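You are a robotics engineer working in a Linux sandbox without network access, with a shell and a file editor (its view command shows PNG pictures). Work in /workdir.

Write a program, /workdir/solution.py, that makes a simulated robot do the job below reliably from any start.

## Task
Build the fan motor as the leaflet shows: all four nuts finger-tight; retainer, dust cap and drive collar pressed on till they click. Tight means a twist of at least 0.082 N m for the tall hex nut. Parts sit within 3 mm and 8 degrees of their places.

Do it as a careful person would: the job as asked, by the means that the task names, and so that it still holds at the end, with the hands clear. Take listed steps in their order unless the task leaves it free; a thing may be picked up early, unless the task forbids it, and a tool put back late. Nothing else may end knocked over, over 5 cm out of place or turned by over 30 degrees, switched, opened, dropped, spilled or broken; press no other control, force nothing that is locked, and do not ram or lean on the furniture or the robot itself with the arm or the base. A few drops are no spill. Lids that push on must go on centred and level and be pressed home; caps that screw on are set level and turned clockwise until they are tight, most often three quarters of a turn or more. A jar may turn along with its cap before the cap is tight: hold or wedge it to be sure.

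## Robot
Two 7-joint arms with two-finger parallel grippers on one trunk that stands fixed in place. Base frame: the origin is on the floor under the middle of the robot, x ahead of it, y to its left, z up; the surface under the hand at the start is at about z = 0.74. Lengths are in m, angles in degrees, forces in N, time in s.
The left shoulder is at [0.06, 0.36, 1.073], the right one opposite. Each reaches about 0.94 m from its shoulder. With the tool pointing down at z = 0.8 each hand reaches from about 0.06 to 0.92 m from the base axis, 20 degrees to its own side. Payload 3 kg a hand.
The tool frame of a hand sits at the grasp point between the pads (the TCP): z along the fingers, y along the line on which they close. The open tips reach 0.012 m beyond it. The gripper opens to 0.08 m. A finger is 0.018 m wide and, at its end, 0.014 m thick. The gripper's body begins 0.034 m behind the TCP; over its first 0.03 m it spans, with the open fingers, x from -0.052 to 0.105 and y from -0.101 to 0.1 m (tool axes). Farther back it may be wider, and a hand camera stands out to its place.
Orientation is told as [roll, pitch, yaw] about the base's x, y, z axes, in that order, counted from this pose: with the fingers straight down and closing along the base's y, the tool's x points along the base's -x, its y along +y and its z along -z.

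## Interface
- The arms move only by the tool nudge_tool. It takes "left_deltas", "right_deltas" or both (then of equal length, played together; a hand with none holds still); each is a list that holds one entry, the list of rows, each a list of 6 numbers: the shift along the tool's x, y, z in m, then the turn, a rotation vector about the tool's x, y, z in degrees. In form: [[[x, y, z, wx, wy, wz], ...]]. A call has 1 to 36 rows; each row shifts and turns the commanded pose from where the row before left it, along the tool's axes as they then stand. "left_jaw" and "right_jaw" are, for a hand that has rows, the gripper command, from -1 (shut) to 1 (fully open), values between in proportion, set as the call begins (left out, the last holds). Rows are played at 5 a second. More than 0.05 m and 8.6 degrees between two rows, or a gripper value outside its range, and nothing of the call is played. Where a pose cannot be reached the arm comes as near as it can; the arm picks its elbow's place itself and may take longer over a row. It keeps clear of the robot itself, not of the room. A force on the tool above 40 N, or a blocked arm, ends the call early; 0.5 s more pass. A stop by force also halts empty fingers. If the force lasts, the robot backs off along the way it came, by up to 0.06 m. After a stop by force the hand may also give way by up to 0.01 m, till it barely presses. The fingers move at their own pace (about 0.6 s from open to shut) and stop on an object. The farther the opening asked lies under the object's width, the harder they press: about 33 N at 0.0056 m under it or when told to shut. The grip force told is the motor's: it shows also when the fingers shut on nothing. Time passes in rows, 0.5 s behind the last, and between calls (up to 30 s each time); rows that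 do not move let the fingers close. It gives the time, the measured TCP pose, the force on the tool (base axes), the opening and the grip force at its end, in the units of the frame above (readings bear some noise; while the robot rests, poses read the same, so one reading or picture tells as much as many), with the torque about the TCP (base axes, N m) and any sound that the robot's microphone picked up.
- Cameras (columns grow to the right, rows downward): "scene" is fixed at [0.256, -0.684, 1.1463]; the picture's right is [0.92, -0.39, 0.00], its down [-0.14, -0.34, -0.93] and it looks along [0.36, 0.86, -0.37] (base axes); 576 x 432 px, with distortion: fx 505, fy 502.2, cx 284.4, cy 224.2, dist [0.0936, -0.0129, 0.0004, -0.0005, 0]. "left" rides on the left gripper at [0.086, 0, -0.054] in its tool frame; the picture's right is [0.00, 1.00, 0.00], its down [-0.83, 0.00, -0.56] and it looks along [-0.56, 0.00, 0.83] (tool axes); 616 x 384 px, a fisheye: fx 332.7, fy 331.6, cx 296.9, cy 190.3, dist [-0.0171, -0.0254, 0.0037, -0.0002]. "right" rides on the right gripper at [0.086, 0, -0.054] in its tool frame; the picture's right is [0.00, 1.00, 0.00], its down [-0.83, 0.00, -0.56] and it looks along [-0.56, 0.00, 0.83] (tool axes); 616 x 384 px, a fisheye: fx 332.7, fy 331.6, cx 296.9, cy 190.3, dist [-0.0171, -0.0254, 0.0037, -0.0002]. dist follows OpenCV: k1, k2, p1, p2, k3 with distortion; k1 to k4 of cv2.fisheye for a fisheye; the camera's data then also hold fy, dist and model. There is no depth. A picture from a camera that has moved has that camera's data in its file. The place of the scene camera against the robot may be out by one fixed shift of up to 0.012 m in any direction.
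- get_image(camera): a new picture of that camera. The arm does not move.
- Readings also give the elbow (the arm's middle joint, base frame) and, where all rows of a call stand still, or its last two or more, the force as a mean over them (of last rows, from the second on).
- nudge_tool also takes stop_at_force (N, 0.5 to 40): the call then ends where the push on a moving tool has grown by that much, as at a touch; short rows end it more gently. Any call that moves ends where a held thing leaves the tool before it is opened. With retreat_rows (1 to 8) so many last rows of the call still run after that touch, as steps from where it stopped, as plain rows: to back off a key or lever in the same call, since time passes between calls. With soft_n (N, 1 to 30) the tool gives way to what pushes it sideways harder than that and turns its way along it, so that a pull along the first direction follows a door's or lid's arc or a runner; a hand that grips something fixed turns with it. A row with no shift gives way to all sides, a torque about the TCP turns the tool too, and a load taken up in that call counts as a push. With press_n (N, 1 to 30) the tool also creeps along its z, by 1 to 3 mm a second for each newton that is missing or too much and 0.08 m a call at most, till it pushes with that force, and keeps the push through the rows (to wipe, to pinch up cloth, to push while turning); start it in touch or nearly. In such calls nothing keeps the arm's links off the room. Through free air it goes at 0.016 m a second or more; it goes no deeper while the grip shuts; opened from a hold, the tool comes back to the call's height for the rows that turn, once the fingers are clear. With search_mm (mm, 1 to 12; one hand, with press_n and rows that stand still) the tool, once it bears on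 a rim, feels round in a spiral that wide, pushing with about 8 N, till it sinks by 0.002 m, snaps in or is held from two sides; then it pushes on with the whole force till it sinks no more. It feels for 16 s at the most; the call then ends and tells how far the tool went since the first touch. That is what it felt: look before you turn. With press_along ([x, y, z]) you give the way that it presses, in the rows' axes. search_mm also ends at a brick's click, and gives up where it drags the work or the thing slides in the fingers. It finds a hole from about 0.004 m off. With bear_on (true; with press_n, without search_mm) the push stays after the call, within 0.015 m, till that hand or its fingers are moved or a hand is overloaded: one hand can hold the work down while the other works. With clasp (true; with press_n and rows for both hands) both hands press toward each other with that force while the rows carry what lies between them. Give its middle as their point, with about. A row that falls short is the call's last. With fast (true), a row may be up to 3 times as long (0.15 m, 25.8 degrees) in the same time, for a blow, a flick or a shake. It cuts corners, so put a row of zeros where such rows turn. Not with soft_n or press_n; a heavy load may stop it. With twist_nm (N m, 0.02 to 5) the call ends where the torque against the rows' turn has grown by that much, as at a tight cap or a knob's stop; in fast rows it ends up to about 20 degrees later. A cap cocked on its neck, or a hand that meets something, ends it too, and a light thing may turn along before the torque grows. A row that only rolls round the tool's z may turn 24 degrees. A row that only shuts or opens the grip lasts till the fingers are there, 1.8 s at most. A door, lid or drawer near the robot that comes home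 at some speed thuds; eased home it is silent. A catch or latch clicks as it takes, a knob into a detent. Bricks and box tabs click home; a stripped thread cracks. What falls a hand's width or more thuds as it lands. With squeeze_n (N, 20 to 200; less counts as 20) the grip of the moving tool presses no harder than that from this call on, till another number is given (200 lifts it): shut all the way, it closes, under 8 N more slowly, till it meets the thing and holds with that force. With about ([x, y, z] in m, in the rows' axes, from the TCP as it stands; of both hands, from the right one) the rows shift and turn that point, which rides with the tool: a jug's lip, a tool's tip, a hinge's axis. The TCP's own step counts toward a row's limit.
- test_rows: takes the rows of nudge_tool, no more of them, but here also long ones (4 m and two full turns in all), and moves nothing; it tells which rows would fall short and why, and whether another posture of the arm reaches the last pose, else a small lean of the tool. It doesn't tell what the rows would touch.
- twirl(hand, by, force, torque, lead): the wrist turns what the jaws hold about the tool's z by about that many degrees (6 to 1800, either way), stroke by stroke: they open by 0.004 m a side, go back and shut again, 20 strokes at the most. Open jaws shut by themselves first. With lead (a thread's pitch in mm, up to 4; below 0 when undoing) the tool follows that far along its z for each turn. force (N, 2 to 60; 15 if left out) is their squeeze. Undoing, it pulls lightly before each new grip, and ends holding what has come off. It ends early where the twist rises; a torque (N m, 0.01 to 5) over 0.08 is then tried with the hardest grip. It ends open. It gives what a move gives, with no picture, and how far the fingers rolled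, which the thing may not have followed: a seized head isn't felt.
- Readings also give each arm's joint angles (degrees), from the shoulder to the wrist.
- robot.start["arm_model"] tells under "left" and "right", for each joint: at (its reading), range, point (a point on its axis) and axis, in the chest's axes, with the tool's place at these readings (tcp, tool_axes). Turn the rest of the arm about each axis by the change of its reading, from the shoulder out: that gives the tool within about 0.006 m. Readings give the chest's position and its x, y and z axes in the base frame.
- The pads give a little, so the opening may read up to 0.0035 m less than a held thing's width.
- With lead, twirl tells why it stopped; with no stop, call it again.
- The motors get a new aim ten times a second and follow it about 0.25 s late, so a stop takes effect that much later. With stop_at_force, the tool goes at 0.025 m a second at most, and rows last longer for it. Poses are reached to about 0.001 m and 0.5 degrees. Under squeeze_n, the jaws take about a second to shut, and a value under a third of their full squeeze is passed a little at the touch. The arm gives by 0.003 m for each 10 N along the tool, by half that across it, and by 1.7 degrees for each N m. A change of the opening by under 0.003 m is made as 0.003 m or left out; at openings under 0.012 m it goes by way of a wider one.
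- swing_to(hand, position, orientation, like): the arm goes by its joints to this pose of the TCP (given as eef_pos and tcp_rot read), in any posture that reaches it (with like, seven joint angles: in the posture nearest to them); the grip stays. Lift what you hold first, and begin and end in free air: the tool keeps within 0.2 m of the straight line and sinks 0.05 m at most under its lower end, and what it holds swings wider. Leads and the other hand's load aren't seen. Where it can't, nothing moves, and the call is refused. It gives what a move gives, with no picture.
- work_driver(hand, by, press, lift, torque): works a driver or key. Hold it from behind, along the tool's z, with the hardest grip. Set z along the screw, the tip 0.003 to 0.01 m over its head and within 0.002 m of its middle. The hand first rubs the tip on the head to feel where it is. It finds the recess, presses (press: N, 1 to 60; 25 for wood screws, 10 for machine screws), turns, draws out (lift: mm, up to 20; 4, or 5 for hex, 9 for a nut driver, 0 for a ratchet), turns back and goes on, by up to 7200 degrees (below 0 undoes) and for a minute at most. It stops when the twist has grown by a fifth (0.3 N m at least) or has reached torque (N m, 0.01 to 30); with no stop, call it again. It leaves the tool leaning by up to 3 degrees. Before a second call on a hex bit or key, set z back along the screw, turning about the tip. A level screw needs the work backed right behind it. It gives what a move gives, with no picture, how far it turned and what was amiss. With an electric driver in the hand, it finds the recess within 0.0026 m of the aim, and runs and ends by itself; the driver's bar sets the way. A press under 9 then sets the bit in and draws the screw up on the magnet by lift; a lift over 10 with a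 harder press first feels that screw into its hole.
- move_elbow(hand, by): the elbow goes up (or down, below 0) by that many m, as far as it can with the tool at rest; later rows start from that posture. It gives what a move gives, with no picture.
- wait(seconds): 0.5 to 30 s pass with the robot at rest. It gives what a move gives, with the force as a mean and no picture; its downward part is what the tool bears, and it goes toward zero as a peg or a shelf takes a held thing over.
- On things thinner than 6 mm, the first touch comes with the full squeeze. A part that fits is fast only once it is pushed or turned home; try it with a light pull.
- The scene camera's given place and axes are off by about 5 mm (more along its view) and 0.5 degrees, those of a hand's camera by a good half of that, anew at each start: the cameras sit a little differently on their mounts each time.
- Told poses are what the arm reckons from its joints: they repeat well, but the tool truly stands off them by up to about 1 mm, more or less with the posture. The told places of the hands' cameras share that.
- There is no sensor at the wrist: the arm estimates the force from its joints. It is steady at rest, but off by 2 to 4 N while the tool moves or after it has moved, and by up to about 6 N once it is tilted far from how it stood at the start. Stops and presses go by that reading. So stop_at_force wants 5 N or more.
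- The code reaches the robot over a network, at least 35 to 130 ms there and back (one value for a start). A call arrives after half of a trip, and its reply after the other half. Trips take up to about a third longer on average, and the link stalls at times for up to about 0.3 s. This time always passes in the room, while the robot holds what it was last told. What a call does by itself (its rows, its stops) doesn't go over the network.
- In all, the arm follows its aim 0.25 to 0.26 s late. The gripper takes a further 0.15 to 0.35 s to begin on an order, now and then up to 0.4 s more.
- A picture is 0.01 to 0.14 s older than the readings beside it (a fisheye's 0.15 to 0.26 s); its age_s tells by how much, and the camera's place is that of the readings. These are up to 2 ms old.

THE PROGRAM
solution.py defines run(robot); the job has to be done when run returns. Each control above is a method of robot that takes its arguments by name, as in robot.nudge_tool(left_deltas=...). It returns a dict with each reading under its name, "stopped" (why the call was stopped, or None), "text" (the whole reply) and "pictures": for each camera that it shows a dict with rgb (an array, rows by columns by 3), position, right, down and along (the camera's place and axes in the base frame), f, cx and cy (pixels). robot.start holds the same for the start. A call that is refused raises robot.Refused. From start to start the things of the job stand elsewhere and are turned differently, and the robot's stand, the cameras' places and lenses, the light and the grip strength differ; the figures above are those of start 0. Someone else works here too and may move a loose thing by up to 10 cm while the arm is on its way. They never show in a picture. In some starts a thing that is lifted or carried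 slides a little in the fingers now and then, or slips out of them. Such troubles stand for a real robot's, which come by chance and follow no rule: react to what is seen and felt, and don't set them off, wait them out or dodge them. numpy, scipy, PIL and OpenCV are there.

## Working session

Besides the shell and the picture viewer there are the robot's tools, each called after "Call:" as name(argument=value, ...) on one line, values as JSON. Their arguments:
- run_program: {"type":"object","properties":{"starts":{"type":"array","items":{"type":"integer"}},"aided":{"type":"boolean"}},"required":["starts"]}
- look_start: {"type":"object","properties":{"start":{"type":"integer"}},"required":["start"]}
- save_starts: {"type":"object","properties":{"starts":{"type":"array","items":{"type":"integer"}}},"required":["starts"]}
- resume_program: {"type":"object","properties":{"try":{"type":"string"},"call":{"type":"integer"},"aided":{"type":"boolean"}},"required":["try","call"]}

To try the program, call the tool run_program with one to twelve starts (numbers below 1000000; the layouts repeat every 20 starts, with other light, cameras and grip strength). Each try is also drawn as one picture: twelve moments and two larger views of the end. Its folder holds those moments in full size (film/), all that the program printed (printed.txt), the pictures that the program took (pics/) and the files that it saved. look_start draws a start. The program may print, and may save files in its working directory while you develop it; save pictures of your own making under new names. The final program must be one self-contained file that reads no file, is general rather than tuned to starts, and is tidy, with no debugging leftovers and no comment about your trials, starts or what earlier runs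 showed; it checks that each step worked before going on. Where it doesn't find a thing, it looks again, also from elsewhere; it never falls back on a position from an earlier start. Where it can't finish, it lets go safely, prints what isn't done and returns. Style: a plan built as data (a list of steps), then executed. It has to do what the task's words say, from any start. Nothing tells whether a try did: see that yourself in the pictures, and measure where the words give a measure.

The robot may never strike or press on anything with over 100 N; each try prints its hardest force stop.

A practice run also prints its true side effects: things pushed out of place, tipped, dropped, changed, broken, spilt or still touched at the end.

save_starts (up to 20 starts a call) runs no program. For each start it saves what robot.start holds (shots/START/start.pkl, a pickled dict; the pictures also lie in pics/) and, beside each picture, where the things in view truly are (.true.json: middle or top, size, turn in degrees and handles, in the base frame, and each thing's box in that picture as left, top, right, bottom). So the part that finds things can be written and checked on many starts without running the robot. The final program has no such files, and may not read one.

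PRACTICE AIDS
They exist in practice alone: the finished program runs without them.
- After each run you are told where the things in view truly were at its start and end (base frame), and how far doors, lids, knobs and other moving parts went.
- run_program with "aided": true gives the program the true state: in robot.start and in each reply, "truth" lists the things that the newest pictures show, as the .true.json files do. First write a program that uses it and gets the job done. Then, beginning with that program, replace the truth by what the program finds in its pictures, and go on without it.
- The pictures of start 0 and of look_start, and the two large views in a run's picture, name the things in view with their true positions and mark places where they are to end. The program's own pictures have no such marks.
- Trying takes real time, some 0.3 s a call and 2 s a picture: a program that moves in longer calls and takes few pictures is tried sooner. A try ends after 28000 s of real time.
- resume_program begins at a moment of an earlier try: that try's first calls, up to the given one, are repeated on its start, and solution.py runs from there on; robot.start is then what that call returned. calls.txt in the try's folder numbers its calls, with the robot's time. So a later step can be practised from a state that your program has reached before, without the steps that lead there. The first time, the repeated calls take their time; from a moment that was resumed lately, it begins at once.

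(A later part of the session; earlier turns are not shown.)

Call:
run_program(starts=[1,2,3,4,5,6])

```text
start 1: the program ran to its end; ended at 747 s after 491 calls; force stops 0; side effects: none; picture: runs/030_start1/film.png
truly, at the start (base frame, m): bronze bush middle [0.404, -0.082, 0.755], turned -1.0 degrees; felt ring middle [0.646, 0.008, 0.752], turned -106.0 degrees; bronze bush middle [0.373, -0.263, 0.755], turned 131.0 degrees; felt ring middle [0.663, -0.165, 0.752], turned -55.0 degrees; wound stator middle [0.636, 0.074, 0.765], turned -176.0 degrees; motor rotor middle [0.488, 0.168, 0.801], turned -170.0 degrees; thrust washer middle [0.397, 0.35, 0.757], turned -90.0 degrees; shaft spacer middle [0.509, 0.364, 0.755], turned 45.0 degrees; front end bell middle [0.527, -0.1, 0.762], turned -90.0 degrees; stud sleeve middle [0.584, 0.195, 0.757], turned -94.0 degrees; stud sleeve middle [0.601, -0.083, 0.757], turned -144.0 degrees; stud sleeve middle [0.367, -0.075, 0.757], turned -118.0 degrees; stud sleeve middle [0.419, 0.0, 0.757], turned -117.0 degrees; bush retainer middle [0.562, 0.349, 0.753], turned -97.0 degrees; tall hex nut middle [0.552, -0.29, 0.754], turned -139.0 degrees; tall hex nut middle [0.49, -0.016, 0.754], turned 3.0 degrees
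truly, at the end (base frame, m): bronze bush middle [0.373, -0.263, 0.755], turned 131.0 degrees; felt ring middle [0.663, -0.165, 0.752], turned -55.0 degrees; wound stator middle [0.538, 0.05, 0.781], turned 0.0 degrees; motor rotor middle [0.537, 0.049, 0.806], turned -167.0 degrees; thrust washer middle [0.537, 0.05, 0.792], turned -91.0 degrees; shaft spacer middle [0.537, 0.049, 0.801], turned 44.0 degrees; front end bell middle [0.527, -0.1, 0.762], turned -90.0 degrees; stud sleeve middle [0.561, 0.027, 0.799], turned -95.0 degrees; stud sleeve middle [0.514, 0.028, 0.799], turned -144.0 degrees; stud sleeve middle [0.514, 0.073, 0.799], turned -117.0 degrees; stud sleeve middle [0.561, 0.073, 0.799], turned -115.0 degrees; tall hex nut middle [0.552, -0.29, 0.754], turned -139.0 degrees; tall hex nut middle [0.49, -0.016, 0.754], turned 3.0 degrees; tall hex nut middle [0.651, -0.296, 0.754], turned -140.0 degrees; tall hex nut middle [0.334, -0.252, 0.754], turned 76.0 degrees; dust cap middle [0.473, 0.06, 0.753], turned -93.0 degrees
Stopped: the left arm was stopped on its way: stopped in row 4 (left hand): the held thing left the tool; the commanded pose is now the measured one. Not done: bell, nut, nut, nut, nut, bush, felt ring, cap, collar.

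start 2: the program crashed; ended at 755 s after 515 calls; force stops 0; side effects: mo rotor is still touched; picture: runs/030_start2/film.png
truly, at the start (base frame, m): bronze bush middle [0.789, -0.034, 0.755], turned -96.0 degrees; felt ring middle [0.514, 0.035, 0.752], turned -98.0 degrees; bronze bush middle [0.597, -0.133, 0.755], turned 33.0 degrees; felt ring middle [0.568, -0.447, 0.749], turned -73.0 degrees; wound stator middle [0.8, -0.211, 0.765], turned 140.0 degrees; motor rotor middle [0.889, 0.072, 0.753], turned 85.0 degrees; thrust washer middle [0.547, 0.25, 0.757], turned -90.0 degrees; shaft spacer middle [0.693, 0.335, 0.755], turned -144.0 degrees; front end bell middle [0.677, -0.2, 0.762], turned -90.0 degrees; stud sleeve middle [0.795, -0.089, 0.757], turned -52.0 degrees; stud sleeve middle [0.805, -0.281, 0.757], turned -158.0 degrees; stud sleeve middle [0.729, -0.247, 0.757], turned 16.0 degrees; stud sleeve middle [0.763, -0.409, 0.757], turned 12.0 degrees; bush retainer middle [0.756, 0.013, 0.753], turned -131.0 degrees; tall hex nut middle [0.657, -0.427, 0.754], turned -109.0 degrees; tall hex nut middle [0.57, -0.345, 0.754], turned 31.0 degrees
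truly, at the end (base frame, m): bronze bush middle [0.597, -0.133, 0.755], turned 33.0 degrees; felt ring middle [0.568, -0.448, 0.749], turned -73.0 degrees; wound stator middle [0.688, -0.049, 0.781], turned -180.0 degrees; motor rotor middle [0.646, 0.067, 0.824], turned 66.0 degrees; thrust washer middle [0.547, 0.25, 0.757], turned -90.0 degrees; shaft spacer middle [0.693, 0.335, 0.755], turned -144.0 degrees; front end bell middle [0.677, -0.2, 0.762], turned -90.0 degrees; stud sleeve middle [0.795, -0.089, 0.757], turned -52.0 degrees; stud sleeve middle [0.805, -0.281, 0.757], turned -158.0 degrees; stud sleeve middle [0.729, -0.247, 0.757], turned 16.0 degrees; stud sleeve middle [0.763, -0.409, 0.757], turned 12.0 degrees; tall hex nut middle [0.657, -0.427, 0.754], turned -109.0 degrees; tall hex nut middle [0.57, -0.345, 0.754], turned 31.0 degrees; tall hex nut middle [0.76, -0.304, 0.754], turned -127.0 degrees; tall hex nut middle [0.58, -0.217, 0.754], turned -42.0 degrees; dust cap middle [0.804, -0.364, 0.753], turned 46.0 degrees
Stopped: there is no room to put the rotor down. Not done: rotor, washer, spacer, sleeve, sleeve, sleeve, sleeve, bell, nut, nut, nut, nut, bush, felt ring, cap, collar.
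Traceback (most recent call last):
  File "solution.py", line 6, in run
    lab.main(robot)
    ~~~~~~~~^^^^^^^
  File "/workdir/lab.py", line 71, in main
    run(tap)
    ~~~^^^^^
  File "/workdir/src/h_fitter.py", line 505, in run
    fitter.stand_clear()
    ~~~~~~~~~~~~~~~~~~^^
  File "/workdir/src/h_fitter.py", line 487, in stand_clear
    self.put_down(hand, PLAN[len(self.motor.built)])
    ~~~~~~~~~~~~~^^^^^^^^^^^^^^^^^^^^^^^^^^^^^^^^^^^
  File "/workdir/src/h_fitter.py", line 272, in put_down
    raise Trouble(f"there is no room to put the {hand.load.name} down")
lab.Trouble: there is no room to put the rotor down

start 3: the program ran to its end; ended at 1384 s after 1224 calls; force stops 0; side effects: none; picture: runs/030_start3/film.png
truly, at the start (base frame, m): bronze bush middle [0.531, 0.345, 0.755], turned -117.0 degrees; felt ring middle [0.782, 0.357, 0.752], turned -28.0 degrees; bronze bush middle [0.624, 0.33, 0.755], turned -102.0 degrees; felt ring middle [0.699, -0.105, 0.752], turned -1.0 degrees; wound stator middle [0.806, 0.232, 0.765], turned -155.0 degrees; motor rotor middle [0.801, 0.098, 0.801], turned 44.0 degrees; thrust washer middle [0.547, 0.45, 0.757], turned -90.0 degrees; shaft spacer middle [0.462, 0.437, 0.746], turned -95.0 degrees; front end bell middle [0.677, 0.0, 0.762], turned -90.0 degrees; stud sleeve middle [0.841, 0.169, 0.749], turned -65.0 degrees; stud sleeve middle [0.754, 0.116, 0.757], turned 31.0 degrees; stud sleeve middle [0.799, -0.022, 0.757], turned 122.0 degrees; stud sleeve middle [0.609, -0.215, 0.757], turned -136.0 degrees; bush retainer middle [0.709, 0.338, 0.753], turned 166.0 degrees; tall hex nut middle [0.584, -0.118, 0.754], turned -31.0 degrees; tall hex nut middle [0.841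, -0.058, 0.746], turned 37.0 degrees
truly, at the end (base frame, m): bronze bush middle [0.531, 0.345, 0.755], turned -117.0 degrees; felt ring middle [0.699, -0.105, 0.752], turned -1.0 degrees; wound stator middle [0.687, 0.15, 0.781], turned -90.0 degrees; motor rotor middle [0.687, 0.15, 0.806], turned 44.0 degrees; thrust washer middle [0.687, 0.15, 0.792], turned -92.0 degrees; shaft spacer middle [0.688, 0.15, 0.801], turned -83.0 degrees; front end bell middle [0.677, 0.0, 0.762], turned -90.0 degrees; stud sleeve middle [0.664, 0.127, 0.799], turned -130.0 degrees; stud sleeve middle [0.709, 0.173, 0.799], turned -76.0 degrees; stud sleeve middle [0.71, 0.127, 0.799], turned 122.0 degrees; stud sleeve middle [0.611, -0.19, 0.757], turned -139.0 degrees; tall hex nut middle [0.584, -0.118, 0.754], turned -31.0 degrees; tall hex nut middle [0.841, -0.058, 0.746], turned 37.0 degrees; tall hex nut middle [0.757, 0.054, 0.754], turned -139.0 degrees; tall hex nut middle [0.73, -0.149, 0.754], turned 45.0 degrees; dust cap middle [0.526, -0.018, 0.753], turned -126.0 degrees
Stopped: no sleeve could be taken. Not done: sleeve, bell, nut, nut, nut, nut, bush, felt ring, cap, collar.

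start 4: the program ran to its end; ended at 1293 s after 913 calls; force stops 1, the hardest at 40 N; side effects: none; picture: runs/030_start4/film.png
truly, at the start (base frame, m): bronze bush middle [0.715, 0.059, 0.755], turned 165.0 degrees; felt ring middle [0.576, 0.226, 0.752], turned -106.0 degrees; bronze bush middle [0.495, 0.129, 0.755], turned -167.0 degrees; felt ring middle [0.452, -0.001, 0.752], turned 138.0 degrees; wound stator middle [0.488, -0.135, 0.765], turned 1.0 degrees; motor rotor middle [0.772, 0.05, 0.801], turned -29.0 degrees; thrust washer middle [0.497, 0.3, 0.757], turned -90.0 degrees; shaft spacer middle [0.58, 0.032, 0.755], turned -108.0 degrees; front end bell middle [0.627, -0.15, 0.762], turned -90.0 degrees; stud sleeve middle [0.552, 0.166, 0.757], turned -129.0 degrees; stud sleeve middle [0.791, -0.066, 0.749], turned 65.0 degrees; stud sleeve middle [0.621, -0.388, 0.757], turned -142.0 degrees; stud sleeve middle [0.706, -0.016, 0.757], turned -2.0 degrees; bush retainer middle [0.483, 0.082, 0.753], turned -39.0 degrees; tall hex nut middle [0.617, -0.208, 0.754], turned -79.0 degrees; tall hex nut middle [0.76, -0.01, 0.754], turned 18.0 degrees
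truly, at the end (base frame, m): felt ring middle [0.638, 0.003, 0.822], turned -105.0 degrees; bronze bush middle [0.638, 0.003, 0.821], turned -154.0 degrees; wound stator middle [0.638, 0.003, 0.781], turned 1.0 degrees; motor rotor middle [0.638, 0.003, 0.806], turned -28.0 degrees; thrust washer middle [0.638, 0.003, 0.792], turned -82.0 degrees; shaft spacer middle [0.638, 0.003, 0.801], turned -62.0 degrees; front end bell middle [0.638, 0.003, 0.815], turned 0.0 degrees; stud sleeve middle [0.661, -0.019, 0.799], turned -132.0 degrees; stud sleeve middle [0.615, -0.02, 0.799], turned 91.0 degrees; stud sleeve middle [0.615, 0.026, 0.799], turned -143.0 degrees; stud sleeve middle [0.66, 0.026, 0.799], turned 63.0 degrees; tall hex nut middle [0.661, -0.02, 0.825], turned -104.0 degrees; tall hex nut middle [0.66, 0.026, 0.825], turned -74.0 degrees; tall hex nut middle [0.615, -0.021, 0.825], turned 46.0 degrees; tall hex nut middle [0.614, 0.025, 0.825], turned -104.0 degrees; dust cap middle [0.638, 0.003, 0.825], turned -156.0 degrees
The motor is built.

start 5: the program ran to its end; ended at 1351 s after 951 calls; force stops 0; side effects: none; picture: runs/030_start5/film.png
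truly, at the start (base frame, m): bronze bush middle [0.448, 0.185, 0.755], turned 124.0 degrees; felt ring middle [0.5, 0.14, 0.752], turned 57.0 degrees; bronze bush middle [0.72, 0.036, 0.755], turned -78.0 degrees; felt ring middle [0.496, -0.197, 0.752], turned -117.0 degrees; wound stator middle [0.694, 0.275, 0.765], turned -80.0 degrees; motor rotor middle [0.42, 0.313, 0.793], turned -106.0 degrees; thrust washer middle [0.497, 0.4, 0.757], turned -90.0 degrees; shaft spacer middle [0.502, 0.18, 0.755], turned -36.0 degrees; front end bell middle [0.627, -0.05, 0.762], turned -90.0 degrees; stud sleeve middle [0.543, -0.075, 0.757], turned 103.0 degrees; stud sleeve middle [0.617, -0.277, 0.757], turned 117.0 degrees; stud sleeve middle [0.414, 0.007, 0.749], turned 178.0 degrees; stud sleeve middle [0.605, -0.12, 0.757], turned -162.0 degrees; bush retainer middle [0.558, 0.249, 0.753], turned 81.0 degrees; tall hex nut middle [0.787, 0.063, 0.746], turned 9.0 degrees; tall hex nut middle [0.76, 0.094, 0.754], turned 18.0 degrees
truly, at the end (base frame, m): wound stator middle [0.639, 0.1, 0.781], turned -90.0 degrees; motor rotor middle [0.638, 0.101, 0.806], turned -106.0 degrees; front end bell middle [0.638, 0.101, 0.815], turned -90.0 degrees; stud sleeve middle [0.661, 0.124, 0.799], turned 101.0 degrees; stud sleeve middle [0.615, 0.123, 0.799], turned 115.0 degrees; stud sleeve middle [0.661, 0.078, 0.799], turned -179.0 degrees; stud sleeve middle [0.615, 0.077, 0.799], turned -161.0 degrees; tall hex nut middle [0.615, 0.077, 0.825], turned -15.0 degrees; tall hex nut middle [0.661, 0.123, 0.825], turned 46.0 degrees; tall hex nut middle [0.661, 0.077, 0.825], turned -44.0 degrees; tall hex nut middle [0.615, 0.123, 0.825], turned -104.0 degrees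; dust cap middle [0.638, 0.101, 0.825], turned -131.0 degrees; drive collar middle [0.638, 0.101, 0.836], turned 130.0 degrees; purple plug middle [0.693, 0.591, 0.746], turned 90.0 degrees; red plug middle [0.693, 0.633, 0.746], turned 90.0 degrees; white plug middle [0.693, 0.675, 0.746], turned 90.0 degrees
The motor is built.

start 6: the program ran to its end; ended at 558 s after 355 calls; force stops 0; side effects: none; picture: runs/030_start6/film.png
truly, at the start (base frame, m): bronze bush middle [0.513, 0.043, 0.755], turned 27.0 degrees; felt ring middle [0.573, 0.527, 0.752], turned -46.0 degrees; bronze bush middle [0.541, 0.319, 0.755], turned 79.0 degrees; felt ring middle [0.516, 0.24, 0.752], turned -23.0 degrees; wound stator middle [0.476, 0.373, 0.765], turned -105.0 degrees; motor rotor middle [0.652, 0.459, 0.801], turned -153.0 degrees; thrust washer middle [0.497, 0.45, 0.757], turned -90.0 degrees; shaft spacer middle [0.54, 0.192, 0.755], turned 127.0 degrees; front end bell middle [0.627, 0.0, 0.762], turned -90.0 degrees; stud sleeve middle [0.66, -0.157, 0.757], turned 39.0 degrees; stud sleeve middle [0.593, 0.245, 0.757], turned -170.0 degrees; stud sleeve middle [0.688, 0.061, 0.757], turned 72.0 degrees; stud sleeve middle [0.415, 0.027, 0.749], turned 139.0 degrees; bush retainer middle [0.771, 0.208, 0.753], turned -152.0 degrees; tall hex nut middle [0.481, -0.121, 0.754], turned -14.0 degrees; tall hex nut middle [0.447, -0.1, 0.754], turned 84.0 degrees
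truly, at the end (base frame, m): felt ring middle [0.573, 0.527, 0.752], turned -46.0 degrees; bronze bush middle [0.541, 0.319, 0.755], turned 79.0 degrees; wound stator middle [0.637, 0.15, 0.781], turned -90.0 degrees; motor rotor middle [0.637, 0.15, 0.806], turned -154.0 degrees; thrust washer middle [0.638, 0.151, 0.792], turned -90.0 degrees; shaft spacer middle [0.638, 0.15, 0.801], turned 125.0 degrees; front end bell middle [0.627, 0.0, 0.762], turned -90.0 degrees; stud sleeve middle [0.66, -0.157, 0.757], turned 38.0 degrees; stud sleeve middle [0.593, 0.245, 0.757], turned -170.0 degrees; stud sleeve middle [0.68, 0.047, 0.754], turned 163.0 degrees; stud sleeve middle [0.415, 0.027, 0.749], turned 139.0 degrees; tall hex nut middle [0.481, -0.121, 0.754], turned -14.0 degrees; tall hex nut middle [0.447, -0.1, 0.754], turned 84.0 degrees; tall hex nut middle [0.556, 0.234, 0.754], turned 153.0 degrees; tall hex nut middle [0.764, -0.107, 0.754], turned -160.0 degrees; dust cap middle [0.431, -0.059, 0.753], turned 148.0 degrees
Stopped: the left arm was stopped on its way: stopped in row 5 (left hand): the held thing left the tool; the commanded pose is now the measured one. Not done: sleeve, sleeve, sleeve, sleeve, bell, nut, nut, nut, nut, bush, felt ring, cap, collar.
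```

```bash
cd /workdir; ls; wc -l src/*; cat tl.sh; cat rep.py
```

```text
__pycache__
data.py
dev.py
devsol.py
ex.py
fit.py
lab.py
m1.py
m2.py
m3.py
m4.py
m5.py
m6.py
m7.py
m8.py
m9.py
pics
rep.py
runs
shots
sl.sh
solution.py
src
start0
t1.py
t2.py
t3.py
t4.py
t5.py
t6.py
t7.py
t8.py
tl.sh
v
x.pkl
x.png
  181 src/a_geometry.py
   68 src/b_shapes.py
  160 src/c_vision.py
  132 src/d_hand.py
  185 src/e_bench.py
  103 src/f_room.py
  101 src/g_motor.py
  505 src/h_fitter.py
 1435 total
#!/bin/bash
# text lines of a log, without the routine ones
grep -v '^ #\|^   \[ov\|^CK' $1/log.txt | cut -c1-${W:-140} | grep -v "^motor 0.[5-9]\|^hover 0.[6-9]\|^down 0.[5-9]\|^load.*True\|^shaft 0.[6-9]\|^hover 1.0\|^down 1.0"
def rep(f,a,b):
    f='/workdir/src/'+{'a':'a_geometry','b':'b_shapes','c':'c_vision','d':'d_hand','e':'e_bench','f':'f_room','g':'g_motor','h':'h_fitter'}[f]+'.py'
    s=open(f).read(); assert s.count(a)==1,(f,s.count(a),a); open(f,'w').write(s.replace(a,b))
```

```bash
cd /workdir; cat src/h_fitter.py
```

```text
# ---------------------------------------------------------------- the work

MAT_LEVEL = 748.0  # about; the cameras measure it
PECKS = [(0, 0), (0.7, 0), (-0.7, 0), (0, 0.7), (0, -0.7), *circle(1.3, 8)]
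NUT_STROKE = 0.8 / 6  # how far a sixth of a turn takes a nut down
NUT_FREE_STROKES = 32  # so many leave a nut still loose
NUT_OPENING, NUT_TIPS, NUT_SINK, NUT_SQUEEZE = 21, 73.0, 6.8, 28


class Fitter:
    def __init__(self, robot):
        self.hands = [Hand(robot, name) for name in ("left", "right")]
        self.bench = self.motor = None

    # ------------------------------------------------------------ moving about

    def room(self, without=None):
        return Room(self.bench.fixed, [self.motor.body, *(part for part in self.bench.parts if part is not without)])

    def travel(self, hand, goal, opening=None):
        """Go up, across and down to the goal, once the other hand is out of the way."""
        for other in self.hands:
            if other is not hand and goal is not hand.home and np.linalg.norm(other.aim.p - other.home.p) > 30:
                self.travel(other, other.home)
        start, turned = hand.aim, np.abs(np.subtract(hand.angles(hand.aim), hand.angles(goal))).max()
        count = int(max(np.linalg.norm((goal.p - start.p)[:2]) / 30, turned / 7.5)) + 1
        path = [hand.between(start, goal, share) for share in np.linspace(0, 1, count + 1)]
        if self.motor:
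            height = self.room().travel_height(path, max(hand.opening, opening or 0), hand.load)
        else:
            height = MAT_LEVEL + 140
        path = [Pose([*pose.p[:2], max(height, pose.p[2])], pose.R) for pose in path]
        free = path[0].p[2] < start.p[2] + 1 or hand.go(path[0], pace=20)
        free = free and hand.go(*path[1:], pace=45, opening=opening) and hand.go(goal, pace=20, rest=2)
        if not free:
            raise Trouble(f"the {hand.name} arm was stopped on its way: {hand.reply['stopped']}")
        if np.linalg.norm(hand.pose.p - goal.p) > 1.3:
            hand.take_stock()
            hand.go(goal, rest=2)

    def rise(self, hand, height):
        """Go straight up till the TCP is this high above the mat."""
        hand.shift(vec(z=max(0, self.bench.mat.p[2] + height - hand.aim.p[2])), pace=10, rest=3)

    # ------------------------------------------------------------ finding things

    def find_bench(self):
        views = []
        for ahead, height in ((470, 1050), (380, 1100), (580, 1100)):
            for hand in self.hands:
                self.travel(hand, Pose([ahead, 50 + 200 * hand.side, height], tool(0)), opening=20)
                views.append(hand.look())
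            mat = find_mat(views, MAT_LEVEL)
            if mat:
                self.bench = Bench(*mat)
                return
        raise Trouble("the mat is not in sight")

    def photograph(self, yaw):
        """Pictures from all over the mat."""
        mat, (deep, wide), views = self.bench.mat, self.bench.half, []
        for hand in sorted(self.hands, key=lambda hand: -np.linalg.norm(hand.aim.p - hand.home.p)):
            lanes = [y for y in np.linspace(50 - wide, wide - 50, 5) if (mat.out([0, y, 0])[1] > 0) == (hand.side > 0)]
            for k, y in enumerate(sorted(lanes, key=lambda y: y * hand.side)):
                for x, lean in ((90, 20), (200, 10), (290, 0))[::-1 if k % 2 else 1]:
                    self.travel(hand, Pose(mat.out([x - deep, y, 152]), tool(yaw, lean)), opening=20)
                    views.append(hand.look())
        return views

    def calibrate(self, hand, part):
        """Learn how the camera sits on the hand, and where the part truly is, by looking at it from all sides."""
        bearing, views, places = heading(part.pose.p - hand.shoulder), [], []
        for twist, lean, height in ((0, 0, 152), (95, 0, 112), (95, 25, 117), (0, -20, 122), (0, 0, 112), (-95, 0, 112), (-95, 25, 117)):
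            goal = Pose([*part.pose.p[:2], MAT_LEVEL + height], tool(bearing + twist, lean))
            if views:
                hand.go(hand.between(hand.aim, goal, 0.5), goal, rest=3)
            else:
                self.travel(hand, goal)
            views.append(hand.look())
            seen = Part(part.name, part.pose)
            sweep(views[-1:], seen, grid(16, 1))
            fit(views[-1:], seen, (8, 8, 8, 0.05, 0.05, 3), reaches=(8, 6, 4, 3, 2))
            places.append(seen.pose.p)
        equations = np.vstack([np.c_[np.eye(3), -view.tcp.R] for view in views])
        place, shift = np.linalg.lstsq(equations, np.concatenate(places), rcond=None)[0].reshape(2, 3)
        part.pose, hand.mount = Pose(place, turn(z=seen.pose.yaw)), hand.mount.moved(shift)
        share = fit(views, part, (20, 20, 20, 0.2, 0.2, 5), reaches=(8, 6, 4, 3, 2, 1.5, 1.5), mount=(3, 3, 3, 0.3, 0.3, 0.3))
        log('calibrate', hand.name, part.name, round(share, 2), ps(part.pose), shift, ps(hand.told_mount.inverse() * hand.mount))  #DBG
        if share < 0.5:
            raise Trouble(f"the {hand.name} camera can't make out the {part.name}")

    def prepare(self):
        """Find the mat and the base, calibrate the cameras, and find the parts."""
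        self.find_bench()
        views = []
        for yaw in (0, 50, -50):
            views += self.photograph(yaw)
            self.bench = Bench(*(find_mat(views, MAT_LEVEL) or (self.bench.mat, self.bench.half)))
            self.bench.survey(views, {"base": 1, "bell": 1}, eyes=1)
            landmarks = self.bench.parts
            if landmarks and landmarks[0].name == "base":
                break
        else:
            raise Trouble("the base is not in sight")
        base = landmarks[0]
        for hand in sorted(self.hands, key=lambda hand: -np.linalg.norm(base.pose.p - hand.shoulder)):
            self.calibrate(hand, base if np.linalg.norm((base.pose.p - hand.shoulder)[:2]) < 760 else landmarks[-1])
        self.motor = Motor(Pose(base.pose.p, turn(z=wrap(base.pose.yaw, 180))))
        self.bench = Bench(*find_mat(views, base.pose.p[2]))
        self.take_inventory(views)

    def take_inventory(self, views):
        wanted = Counter(step.name for step in PLAN[len(self.motor.built):])
        self.bench.survey(views, wanted, [self.motor.body])
        log('inventory', wanted - Counter(p.name for p in self.bench.parts), '; '.join('%s %d,%d,%d /%d %.2f' % (p.name, *p.middle.round(), p.pose.tilt, p.score) for p in self.bench.parts)); keep('survey', (views, self.bench, self.motor))  #DBG

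    # ------------------------------------------------------------ taking and putting down

    def fitting_yaw(self, hand, step):
        """The tool's yaw for a step; for a nut, the one at which a stroke begins. None if the hand can't do it."""
        stand = self.motor.stand
        if step.finish == "screw":
            spoke = wrap(stand.yaw + heading(step.at), 180)
            strokes = [(spoke + half + 30, spoke + half - 30) for half in (0, 180)]
        else:
            strokes = [(wrap(stand.yaw, 90),)]
        for yaws in strokes:
            if all(hand.may_reach(Pose(stand.out([*step.at, 60]), tool(yaw)), 778, 153) for yaw in yaws):
                return yaws[0] + wrap(self.motor.pose.yaw - stand.yaw)
        return None

    def ways_to_take(self, part, step, proper):
        """Pairs of hand and grasp, the best first."""
        hands = [hand for hand in self.hands if not proper or self.fitting_yaw(hand, step) is not None]
        motor, ways = self.motor.body, []

        def usable(pose):
            eye = pose.out(hands[0].mount.p) + vec(z=55)
            return any(hand.may_reach(pose) for hand in hands) and not motor.hides(part.middle[None], eye, -5)[0]

        for grasp in grasps(part, self.room(without=part), proper, usable):
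            for hand in (hand for hand in hands if hand.may_reach(grasp.pose)):
                effort = abs(hand.angles(grasp.pose)[0]) / 50 + max(0, hand.stretch(grasp.pose) - 740) / 15
                ways.append((grasp.cost + effort + np.linalg.norm(hand.aim.p - part.pose.p) / 300, hand, grasp))
        return [(hand, grasp) for _, hand, grasp in sorted(ways, key=lambda way: way[0])]

    def choose(self, step):
        """A part for the step with a hand and a grasp for it. Parts near the motor go first, while it is low."""
        parts = [part for part in self.bench.parts if part.name == step.name]
        parts.sort(key=lambda part: np.linalg.norm(part.pose.p - self.motor.pose.p))
        for part, proper in product(parts, (True, False)):
            for hand, grasp in self.ways_to_take(part, step, proper)[:25]:
                if hand.reaches(grasp.pose):
                    return part, hand, grasp
        return None

    def fetch(self, step):
        """The hand that then holds a part for the step, upright and in the proper grasp."""
        survey_yaws = iter((0, 50, -50, 0))
        for _ in range(12):
            choice = self.choose(step)
            if choice:
                part, hand, grasp = choice
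                log('CHOICE', part.name, part.middle, round(part.pose.tilt), hand.name, np.round(hand.angles(grasp.pose)), grasp.proper, round(grasp.cost, 1))  #DBG
                self.pick(hand, part, grasp)
                if hand.load and grasp.proper and hand.steady:
                    return hand
                if hand.load:
                    self.put_down(hand, step)
            if not choice or self.bench.stale:
                yaw = next(survey_yaws, None)
                if yaw is None:
                    break
                self.take_inventory(self.photograph(yaw))
        raise Trouble(f"no {step.name} could be taken")

    def pick(self, hand, part, grasp):
        """Take the part, if it is still where it was seen."""
        def followed():
            spin = rotvec(part.pose.R @ planned.pose.R.T)[2] * (part.kind.period > 0 or part.pose.tilt > 4)
            return Pose(part.middle + turn(z=spin) @ (grasp.pose.p - planned.middle), turn(z=spin) @ grasp.pose.R)

        planned, others = Part(part.name, part.pose), [self.motor.body]
        self.travel(hand, grasp.pose.moved(vec(z=55)), grasp.opening)
        views = [hand.look()]
        sweep(views, part, grid(8, 0.7), others)
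        score = fit_loose(views, part, others)
        log('hover', round(score, 2), part.middle - planned.middle, rotvec(part.pose.R @ planned.pose.R.T)); show(part.name + ' hover', views[0], [part], others)  #DBG
        self.bench.stale = score < 0.45
        if self.bench.stale or np.linalg.norm(followed().p - grasp.pose.p) > 2.5 or abs(wrap(followed().yaw - grasp.pose.yaw)) > 5:
            return
        hand.go(followed().moved(vec(z=50)))
        arrived = hand.go(followed(), pace=5, stop_at_force=9)
        if arrived:
            hand.settle(followed(), tolerance=0.5, tries=2)
            views.append(hand.look())
            score = fit_loose(views[1:], Part(part.name, part.pose), others)
            fit_loose(views, part, others)
            log('down', round(score, 2), part.middle - planned.middle, hand.pose.into(part.pose.p))  #DBG
        if not arrived or score < 0.3:
            self.bench.stale = True
            hand.shift(vec(z=50), pace=10)
            return
        if np.linalg.norm((followed().p - hand.pose.p)[:2]) > 0.8:
            hand.settle(followed(), tolerance=0.5, tries=2)
        held = hand.pose.inverse() * part.pose
        hand.load, hand.width = Part(part.name, held.moved(vec(y=-held.out([0, 0, part.kind.middle])[1]))), grasp.width
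        hand.jaws(grasp.width - 1.7 if part.name == "felt ring" else 0)
        self.bench.remove(part)
        hand.shift(vec(z=40), pace=8, rest=3)
        self.check_load(hand, hand.look(), leeway=1.5)

    def check_load(self, hand, view, leeway=0.8):
        """Measure how the part lies in the fingers. Tell whether it is still as it was: it may slide, or fall."""
        part = hand.carried
        before, twist = hand.carried, 1 if part.kind.period else 0.01
        share = fit([view], part, (1, 1, 0.03, 0.3, 1, twist), axes=view.tcp.R)
        grip = before.pose.into(view.tcp.out([0, 0, 8]))
        slid, swung = np.linalg.norm(part.pose.out(grip) - before.pose.out(grip)), rotvec(part.pose.R @ before.pose.R.T) @ view.tcp.R[:, 1]
        hand.steady = share > 0.5 and slid < leeway and abs(swung) < 3
        log('load', part.name, round(share, 2), 'slid', round(slid, 2), 'swung', round(swung, 1), view.tcp.into(part.pose.p), 'opening', round(hand.opening, 1), hand.read('finger_force'), hand.steady); show(part.name + ' load', view, [part])  #DBG
        if not hand.steady:
            share, part = self.refind_load(view, before)
            log('REFIND', round(share, 2), ps(view.tcp.inverse() * part.pose)); show('refind', view, [part]); keep('slide', (view, before))  #DBG
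        if share > 0.4:
            hand.load = Part(part.name, view.tcp.inverse() * part.pose)
        else:
            self.bench.stale = True
        if hand.opening < hand.width - 4 or share < 0.4 and hand.read("finger_force") < 0.4:
            log('LOST', hand.opening)  #DBG
            hand.load, hand.steady, self.bench.stale = None, False, True
        return hand.steady

    @staticmethod
    def refind_load(view, before):
        """The score and the place of a part that has slid or swung between the pads."""
        pivot, (across, closing, along), found = view.tcp.out([0, 0, 8]), view.tcp.R.T, []
        for swing in range(-40, 41, 8):
            R = turn(*swing * closing)
            part = Part(before.name, Pose(pivot + R @ (before.pose.p - pivot), R @ before.pose.R))
            sweep([view], part, grid(9, 0.6, across, along))
            found.append((fit([view], part, (3, 0.5, 3, 0.3, 6, 2), axes=view.tcp.R) - abs(swing) / 1000, part))
        return max(found, key=lambda pair: pair[0])

    def places_to_put(self, hand, step):
        """Poses at which the load can be let go on the mat so that it is easier to take, each with the part as it will rest."""
        load, mat, room = hand.load, self.bench.mat, self.room()
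        yaw_now, lean_now = hand.angles(hand.aim)
        leans = upright_leans(load)
        reach = load.radius + 26 + (0 if leans else np.ptp(load.corners, axis=0).max())
        free = cv2.dilate(room.heights, disc(reach)) < mat.p[2] + 1
        spots = [spot for spot in mat.out(grid(400, 20)) if self.bench.inset(spot) > 45 and free[cells(spot)]]
        spots.sort(key=lambda spot: np.linalg.norm(spot - hand.aim.p) + 3 * max(0, np.linalg.norm((spot - hand.shoulder)[:2]) - 660))
        for spot in spots:
            for yaw, lean in product((yaw_now, 0, 45, -45, 90, -90, 180), leans[:1] or [lean_now]):
                turned = Part(load.name, Pose(R=tool(yaw, lean)) * load.pose)
                pose = turned.resting(spot, mat.p[2]) * load.pose.inverse()
                lift = max(0, -room.gap(pose, hand.width + 10))
                if lift < 3 and hand.may_reach(pose, 780, 150):
                    standing = Part(load.name, Pose(R=turn(z=turned.pose.yaw))) if leans else turned
                    part = Part(load.name, standing.resting(spot, mat.p[2]))
                    if leans and not self.ways_to_take(part, step, True):
                        break
                    yield pose.moved(vec(z=lift)), part

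    def put_down(self, hand, step):
        """Set the load down on a free spot of the mat, standing if the hand can turn it so far."""
        for pose, part in islice(self.places_to_put(hand, step), 40):
            if hand.reaches(pose):
                break
        else:
            raise Trouble(f"there is no room to put the {hand.load.name} down")
        log('PUT', part.middle, round(part.pose.tilt), np.round(hand.angles(pose)))  #DBG
        self.travel(hand, pose.moved(vec(z=22)))
        if hand.go(pose.moved(vec(z=5)), pace=2.5, stop_at_force=6):
            hand.go(pose.moved(vec(z=-1)), pace=0.7, rest=1, stop_at_force=5)
        self.ease(hand)
        hand.jaws(min(80, hand.width + 12))
        hand.load = None
        hand.shift(vec(z=40), pace=8)
        self.bench.parts.append(part)

    # ------------------------------------------------------------ putting a part on the motor

    def over(self, hand, step, at, height):
        """The pose of the hand that has the load's foot at this place of the motor."""
        yaw = self.fitting_yaw(hand, step)
        if hand.load.kind.period == 90:
            yaw -= wrap(Pose(R=tool(yaw) @ hand.load.pose.R).yaw - yaw, 90)
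        return Pose(self.motor.pose.out([*at, height]) - tool(yaw) @ hand.load.pose.p, tool(yaw))

    def foot(self, hand):
        return self.motor.pose.into(hand.carried.pose.p)

    def see_motor(self, hand):
        """A picture that shows the motor. If it has been moved, the hand follows it."""
        place = self.motor.pose.inverse() * hand.aim
        for height in (180, 230, None):
            view = hand.look()
            if self.motor.locate(view, hand.carrying):
                return view
            show('no motor', view, [self.motor.body])  #DBG
            if height:
                self.rise(hand, height + (hand.load.pose.p[2] if hand.load else 0))
                if self.motor.search(hand.look(), hand.carrying):
                    self.bench.stale = True
                    self.travel(hand, self.motor.pose * place)
        raise Trouble("the motor is not in sight")

    def peck(self, hand, step, at, gate, offsets):
        """Try the part gently on an opening, at one offset after the other; give the place where it sank in, or None."""
        for offset in offsets:
            hand.settle(self.over(hand, step, np.add(at, offset), gate + 1.5))
            start = hand.aim
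            hand.shift(vec(z=gate - 4 - self.foot(hand)[2]), pace=0.7, rest=2)
            log('peck', gate, np.array(offset), self.foot(hand) - [*at, gate], hand.force)  #DBG
            if self.foot(hand)[2] < gate - 2.5:
                return np.add(at, offset)
            hand.go(start, pace=1.5)
        return None

    def onto_shaft(self, hand, step, height):
        for attempt in range(5):
            view = self.see_motor(hand)
            if not self.check_load(hand, view):
                return False
            top = self.motor.find_shaft(view, [hand.carried])
            if top is not None:
                hand.go(self.over(hand, step, top[:2], SHAFT_TOP + 5), pace=10)
                if self.peck(hand, step, top[:2], SHAFT_TOP, PECKS[3 * max(0, attempt - 1):][:3]) is not None:
                    return True
            hand.go(self.over(hand, step, (0, 0), height + 6 * (top is None)), pace=10, rest=3)
        return False

    def insert(self, hand, step):
        """Take the load down onto the motor as far as the hand has to; tell whether it got there."""
        shadow = hand.load.prisms[0].limits.min() + 7
        height = self.motor.top + max(12, step.on_shaft * 70 * shadow / (86 - shadow))
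        self.travel(hand, self.over(hand, step, step.at, height))
        if step.on_shaft:
            if not self.onto_shaft(hand, step, height):
                return False
        elif self.check_load(hand, self.see_motor(hand)):
            hand.settle(self.over(hand, step, step.at, height - 5), tolerance=0.5, tries=2)
        else:
            return False
        at = step.at
        for gate in step.gates:
            if self.foot(hand)[2] > gate + 5:
                hand.go(self.over(hand, step, at, gate + 4), pace=2 if step.on_shaft else 5, rest=2, stop_at_force=9)
                if not self.check_load(hand, self.see_motor(hand)) or self.foot(hand)[2] > gate + 6:
                    return False
            at = self.peck(hand, step, at, gate, PECKS)
            if at is None:
                return False
        last = step.drop or step.seat
        if self.foot(hand)[2] > last + 9:
            hand.go(self.over(hand, step, at, last + 7), pace=2.5, stop_at_force=9)
        for _ in range(3):
            hand.go(self.over(hand, step, at, step.drop or step.seat - 2), pace=0.8, rest=1, stop_at_force=6)
            log('lowered', self.foot(hand) - [*step.at, last], hand.force, bool(hand.reply['stopped']))  #DBG
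            if self.foot(hand)[2] < last + {"": 1.5, "click": 3.5, "screw": 6.5}[step.finish]:
                break
        return True

    @staticmethod
    def bear_down(hand, force, unloaded):
        """Press straight down in small steps, yielding sideways, till the force is reached or something clicks."""
        for _ in range(12):
            push = hand.force - unloaded
            if push[2] > force or hand.clicked:
                break
            hand.shift(vec(*0.17 * push[:2], -np.clip(0.35 * (force - push[2]), 1, 2.3)), pace=0.9, rest=2)

    @staticmethod
    def ease(hand):
        hand.go(Pose(hand.pose.p, hand.aim.R), pace=2.5, rest=1)

    def let_go(self, hand):
        self.ease(hand)
        hand.jaws(min(80, hand.width + 7))
        hand.load = None

    def inspect(self, hand, step):
        """How far above its seat the step's part rests; None if it isn't on the motor."""
        self.rise(hand, 137)
        part = self.motor.find_part(self.see_motor(hand), step, hand.pose.yaw - self.motor.pose.yaw if step.name == "nut" else 0)
        return None if part is None else self.motor.pose.into(part.pose.p)[2] - step.seat

    def push_home(self, hand, step, gap, force):
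        """Press the part down with the fingertips, astride the shaft or the stud."""
        top = max(step.seat + gap + max(prism.z1 for prism in KINDS[step.name].prisms), self.motor.top - 42)
        R = tool(self.fitting_yaw(hand, step))
        above = Pose(self.motor.pose.out([*step.at, top + TIP + 2]), R)
        hand.jaws(10.5 if self.motor.has("rotor") else 0)
        hand.settle(Pose([*above.p[:2], hand.aim.p[2]], R))
        if hand.go(above, pace=4, rest=2, stop_at_force=9):
            self.bear_down(hand, force, hand.force)
        self.ease(hand)

    # ------------------------------------------------------------ nuts

    @staticmethod
    def stroke(hand, angle, sink):
        """Turn the nut, bearing on it by `sink` mm so that the motor stays put, and go back for the next sixth of a turn.

        Tell whether the nut is tight: it then cams the jaws apart.
        """
        tight = False
        if sink:
            hand.go(rest=5, opening=0, squeeze_n=NUT_SQUEEZE)
            width = hand.opening
            hand.shift(-sink * UP, pace=1.7)
            for _ in range(2):
                hand.roll(angle / 2)
                tight = hand.opening > width + 0.6
                log('stroke', round(angle), width, hand.opening, hand.force, hand.read('moment')[2], hand.read('finger_force'), tight)  #DBG
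                if tight:
                    hand.roll(-6)
                    break
            hand.shift(sink * UP, pace=1.7)
        else:
            hand.roll(angle, wait=3, opening=0)
        hand.roll(0 if tight else -60, wait=3, opening=NUT_OPENING, squeeze_n=200)
        return tight

    def screw(self, hand, step):
        """Run the nut down and tighten it, a sixth of a turn at a time, as the shaft leaves no room for more."""
        if globals().get('NOSCREW'): return True  #DBG
        strokes = 0
        while strokes < 2 * NUT_FREE_STROKES:
            hand.go(Pose(self.motor.pose.out([*step.at, NUT_TIPS + TIP]), tool(self.fitting_yaw(hand, step))), rest=2)
            view, yaw = self.see_motor(hand), self.fitting_yaw(hand, step)
            nut = self.motor.find_part(view, step, yaw - self.motor.pose.yaw)
            if nut is None:
                return False
            gap, lag = self.motor.pose.into(nut.pose.p)[2] - step.seat, (yaw - nut.pose.yaw + 6) % 60 - 6
            hand.settle(Pose([*nut.pose.p[:2], self.motor.floor + NUT_TIPS + TIP], tool(yaw - lag)), tolerance=0.4, tries=2)
            free = min(11, NUT_FREE_STROKES - strokes, int((gap - 0.5) / NUT_STROKE))
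            log('NUT', strokes, round(gap, 2), round(lag, 1), free)  #DBG
            for sink in [2.4] if strokes == 0 else [0] * free if free > 1 else [NUT_SINK] * 3:
                if self.stroke(hand, 60 - lag, sink):
                    log('TIGHT', strokes + 1)  #DBG
                    return gap < 1.5
                strokes, lag = strokes + 1, 0
        return False

    # ------------------------------------------------------------ a step of the leaflet

    def carry_out(self, step):
        for _ in range(6):
            hand = self.fetch(step)
            hand.clicked = False
            inserted = self.insert(hand, step)
            if hand.load and not inserted:
                self.rise(hand, self.motor.top + 12 + hand.load.pose.p[2])
                self.put_down(hand, step)
                continue
            if hand.load:
                if step.finish == "click":
                    self.bear_down(hand, 33, hand.force * (1, 1, 0))
                    log('pressed', self.foot(hand), hand.force, hand.clicked)  #DBG
                self.let_go(hand)
                if step.finish == "screw":
                    hand.jaws(NUT_OPENING)
                    if not self.screw(hand, step):
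                        raise Trouble("the nut could not be tightened")
            gap = self.inspect(hand, step)
            if globals().get('NOSCREW') and step.name == 'nut' and gap: gap = 0  #DBG
            if gap is None:
                self.take_inventory(self.photograph(0))
                continue
            if gap > 1.8 or step.finish == "click" and not hand.clicked:
                self.push_home(hand, step, gap, 33 if step.finish == "click" else 8)
                gap = self.inspect(hand, step)
            if gap is None or gap > 2.2:
                raise Trouble(f"the {step.name} does not go home")
            self.motor.built.append(step)
            return
        raise Trouble(f"the {step.name} could not be put on")

    def stand_clear(self):
        """Put down whatever is held and take both hands away."""
        for hand in self.hands:
            if hand.load:
                self.rise(hand, self.motor.top + 12 + hand.load.pose.p[2])
                self.put_down(hand, PLAN[len(self.motor.built)])
        for hand in self.hands:
            self.travel(hand, hand.home)


def run(robot):
    fitter = Fitter(robot)
    try:
        fitter.prepare()
        for step in PLAN:
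            if [s is step for s in PLAN].index(True) < len(fitter.motor.built): continue  #DBG
            if len(fitter.motor.built) >= globals().get('UNTIL', 99): break  #DBG
            log('STEP', step.name, robot.n, max(h.reply['t'] for h in fitter.hands), time.strftime('%H:%M:%S')); checkpoint(fitter)  #DBG
            fitter.carry_out(step)
        print("The motor is built.")
    except (Trouble, robot.Refused) as trouble:
        done = len(fitter.motor.built) if fitter.motor else 0
        print(f"Stopped: {trouble}. Not done: {', '.join(step.name for step in PLAN[done:])}.")
    fitter.stand_clear()
```

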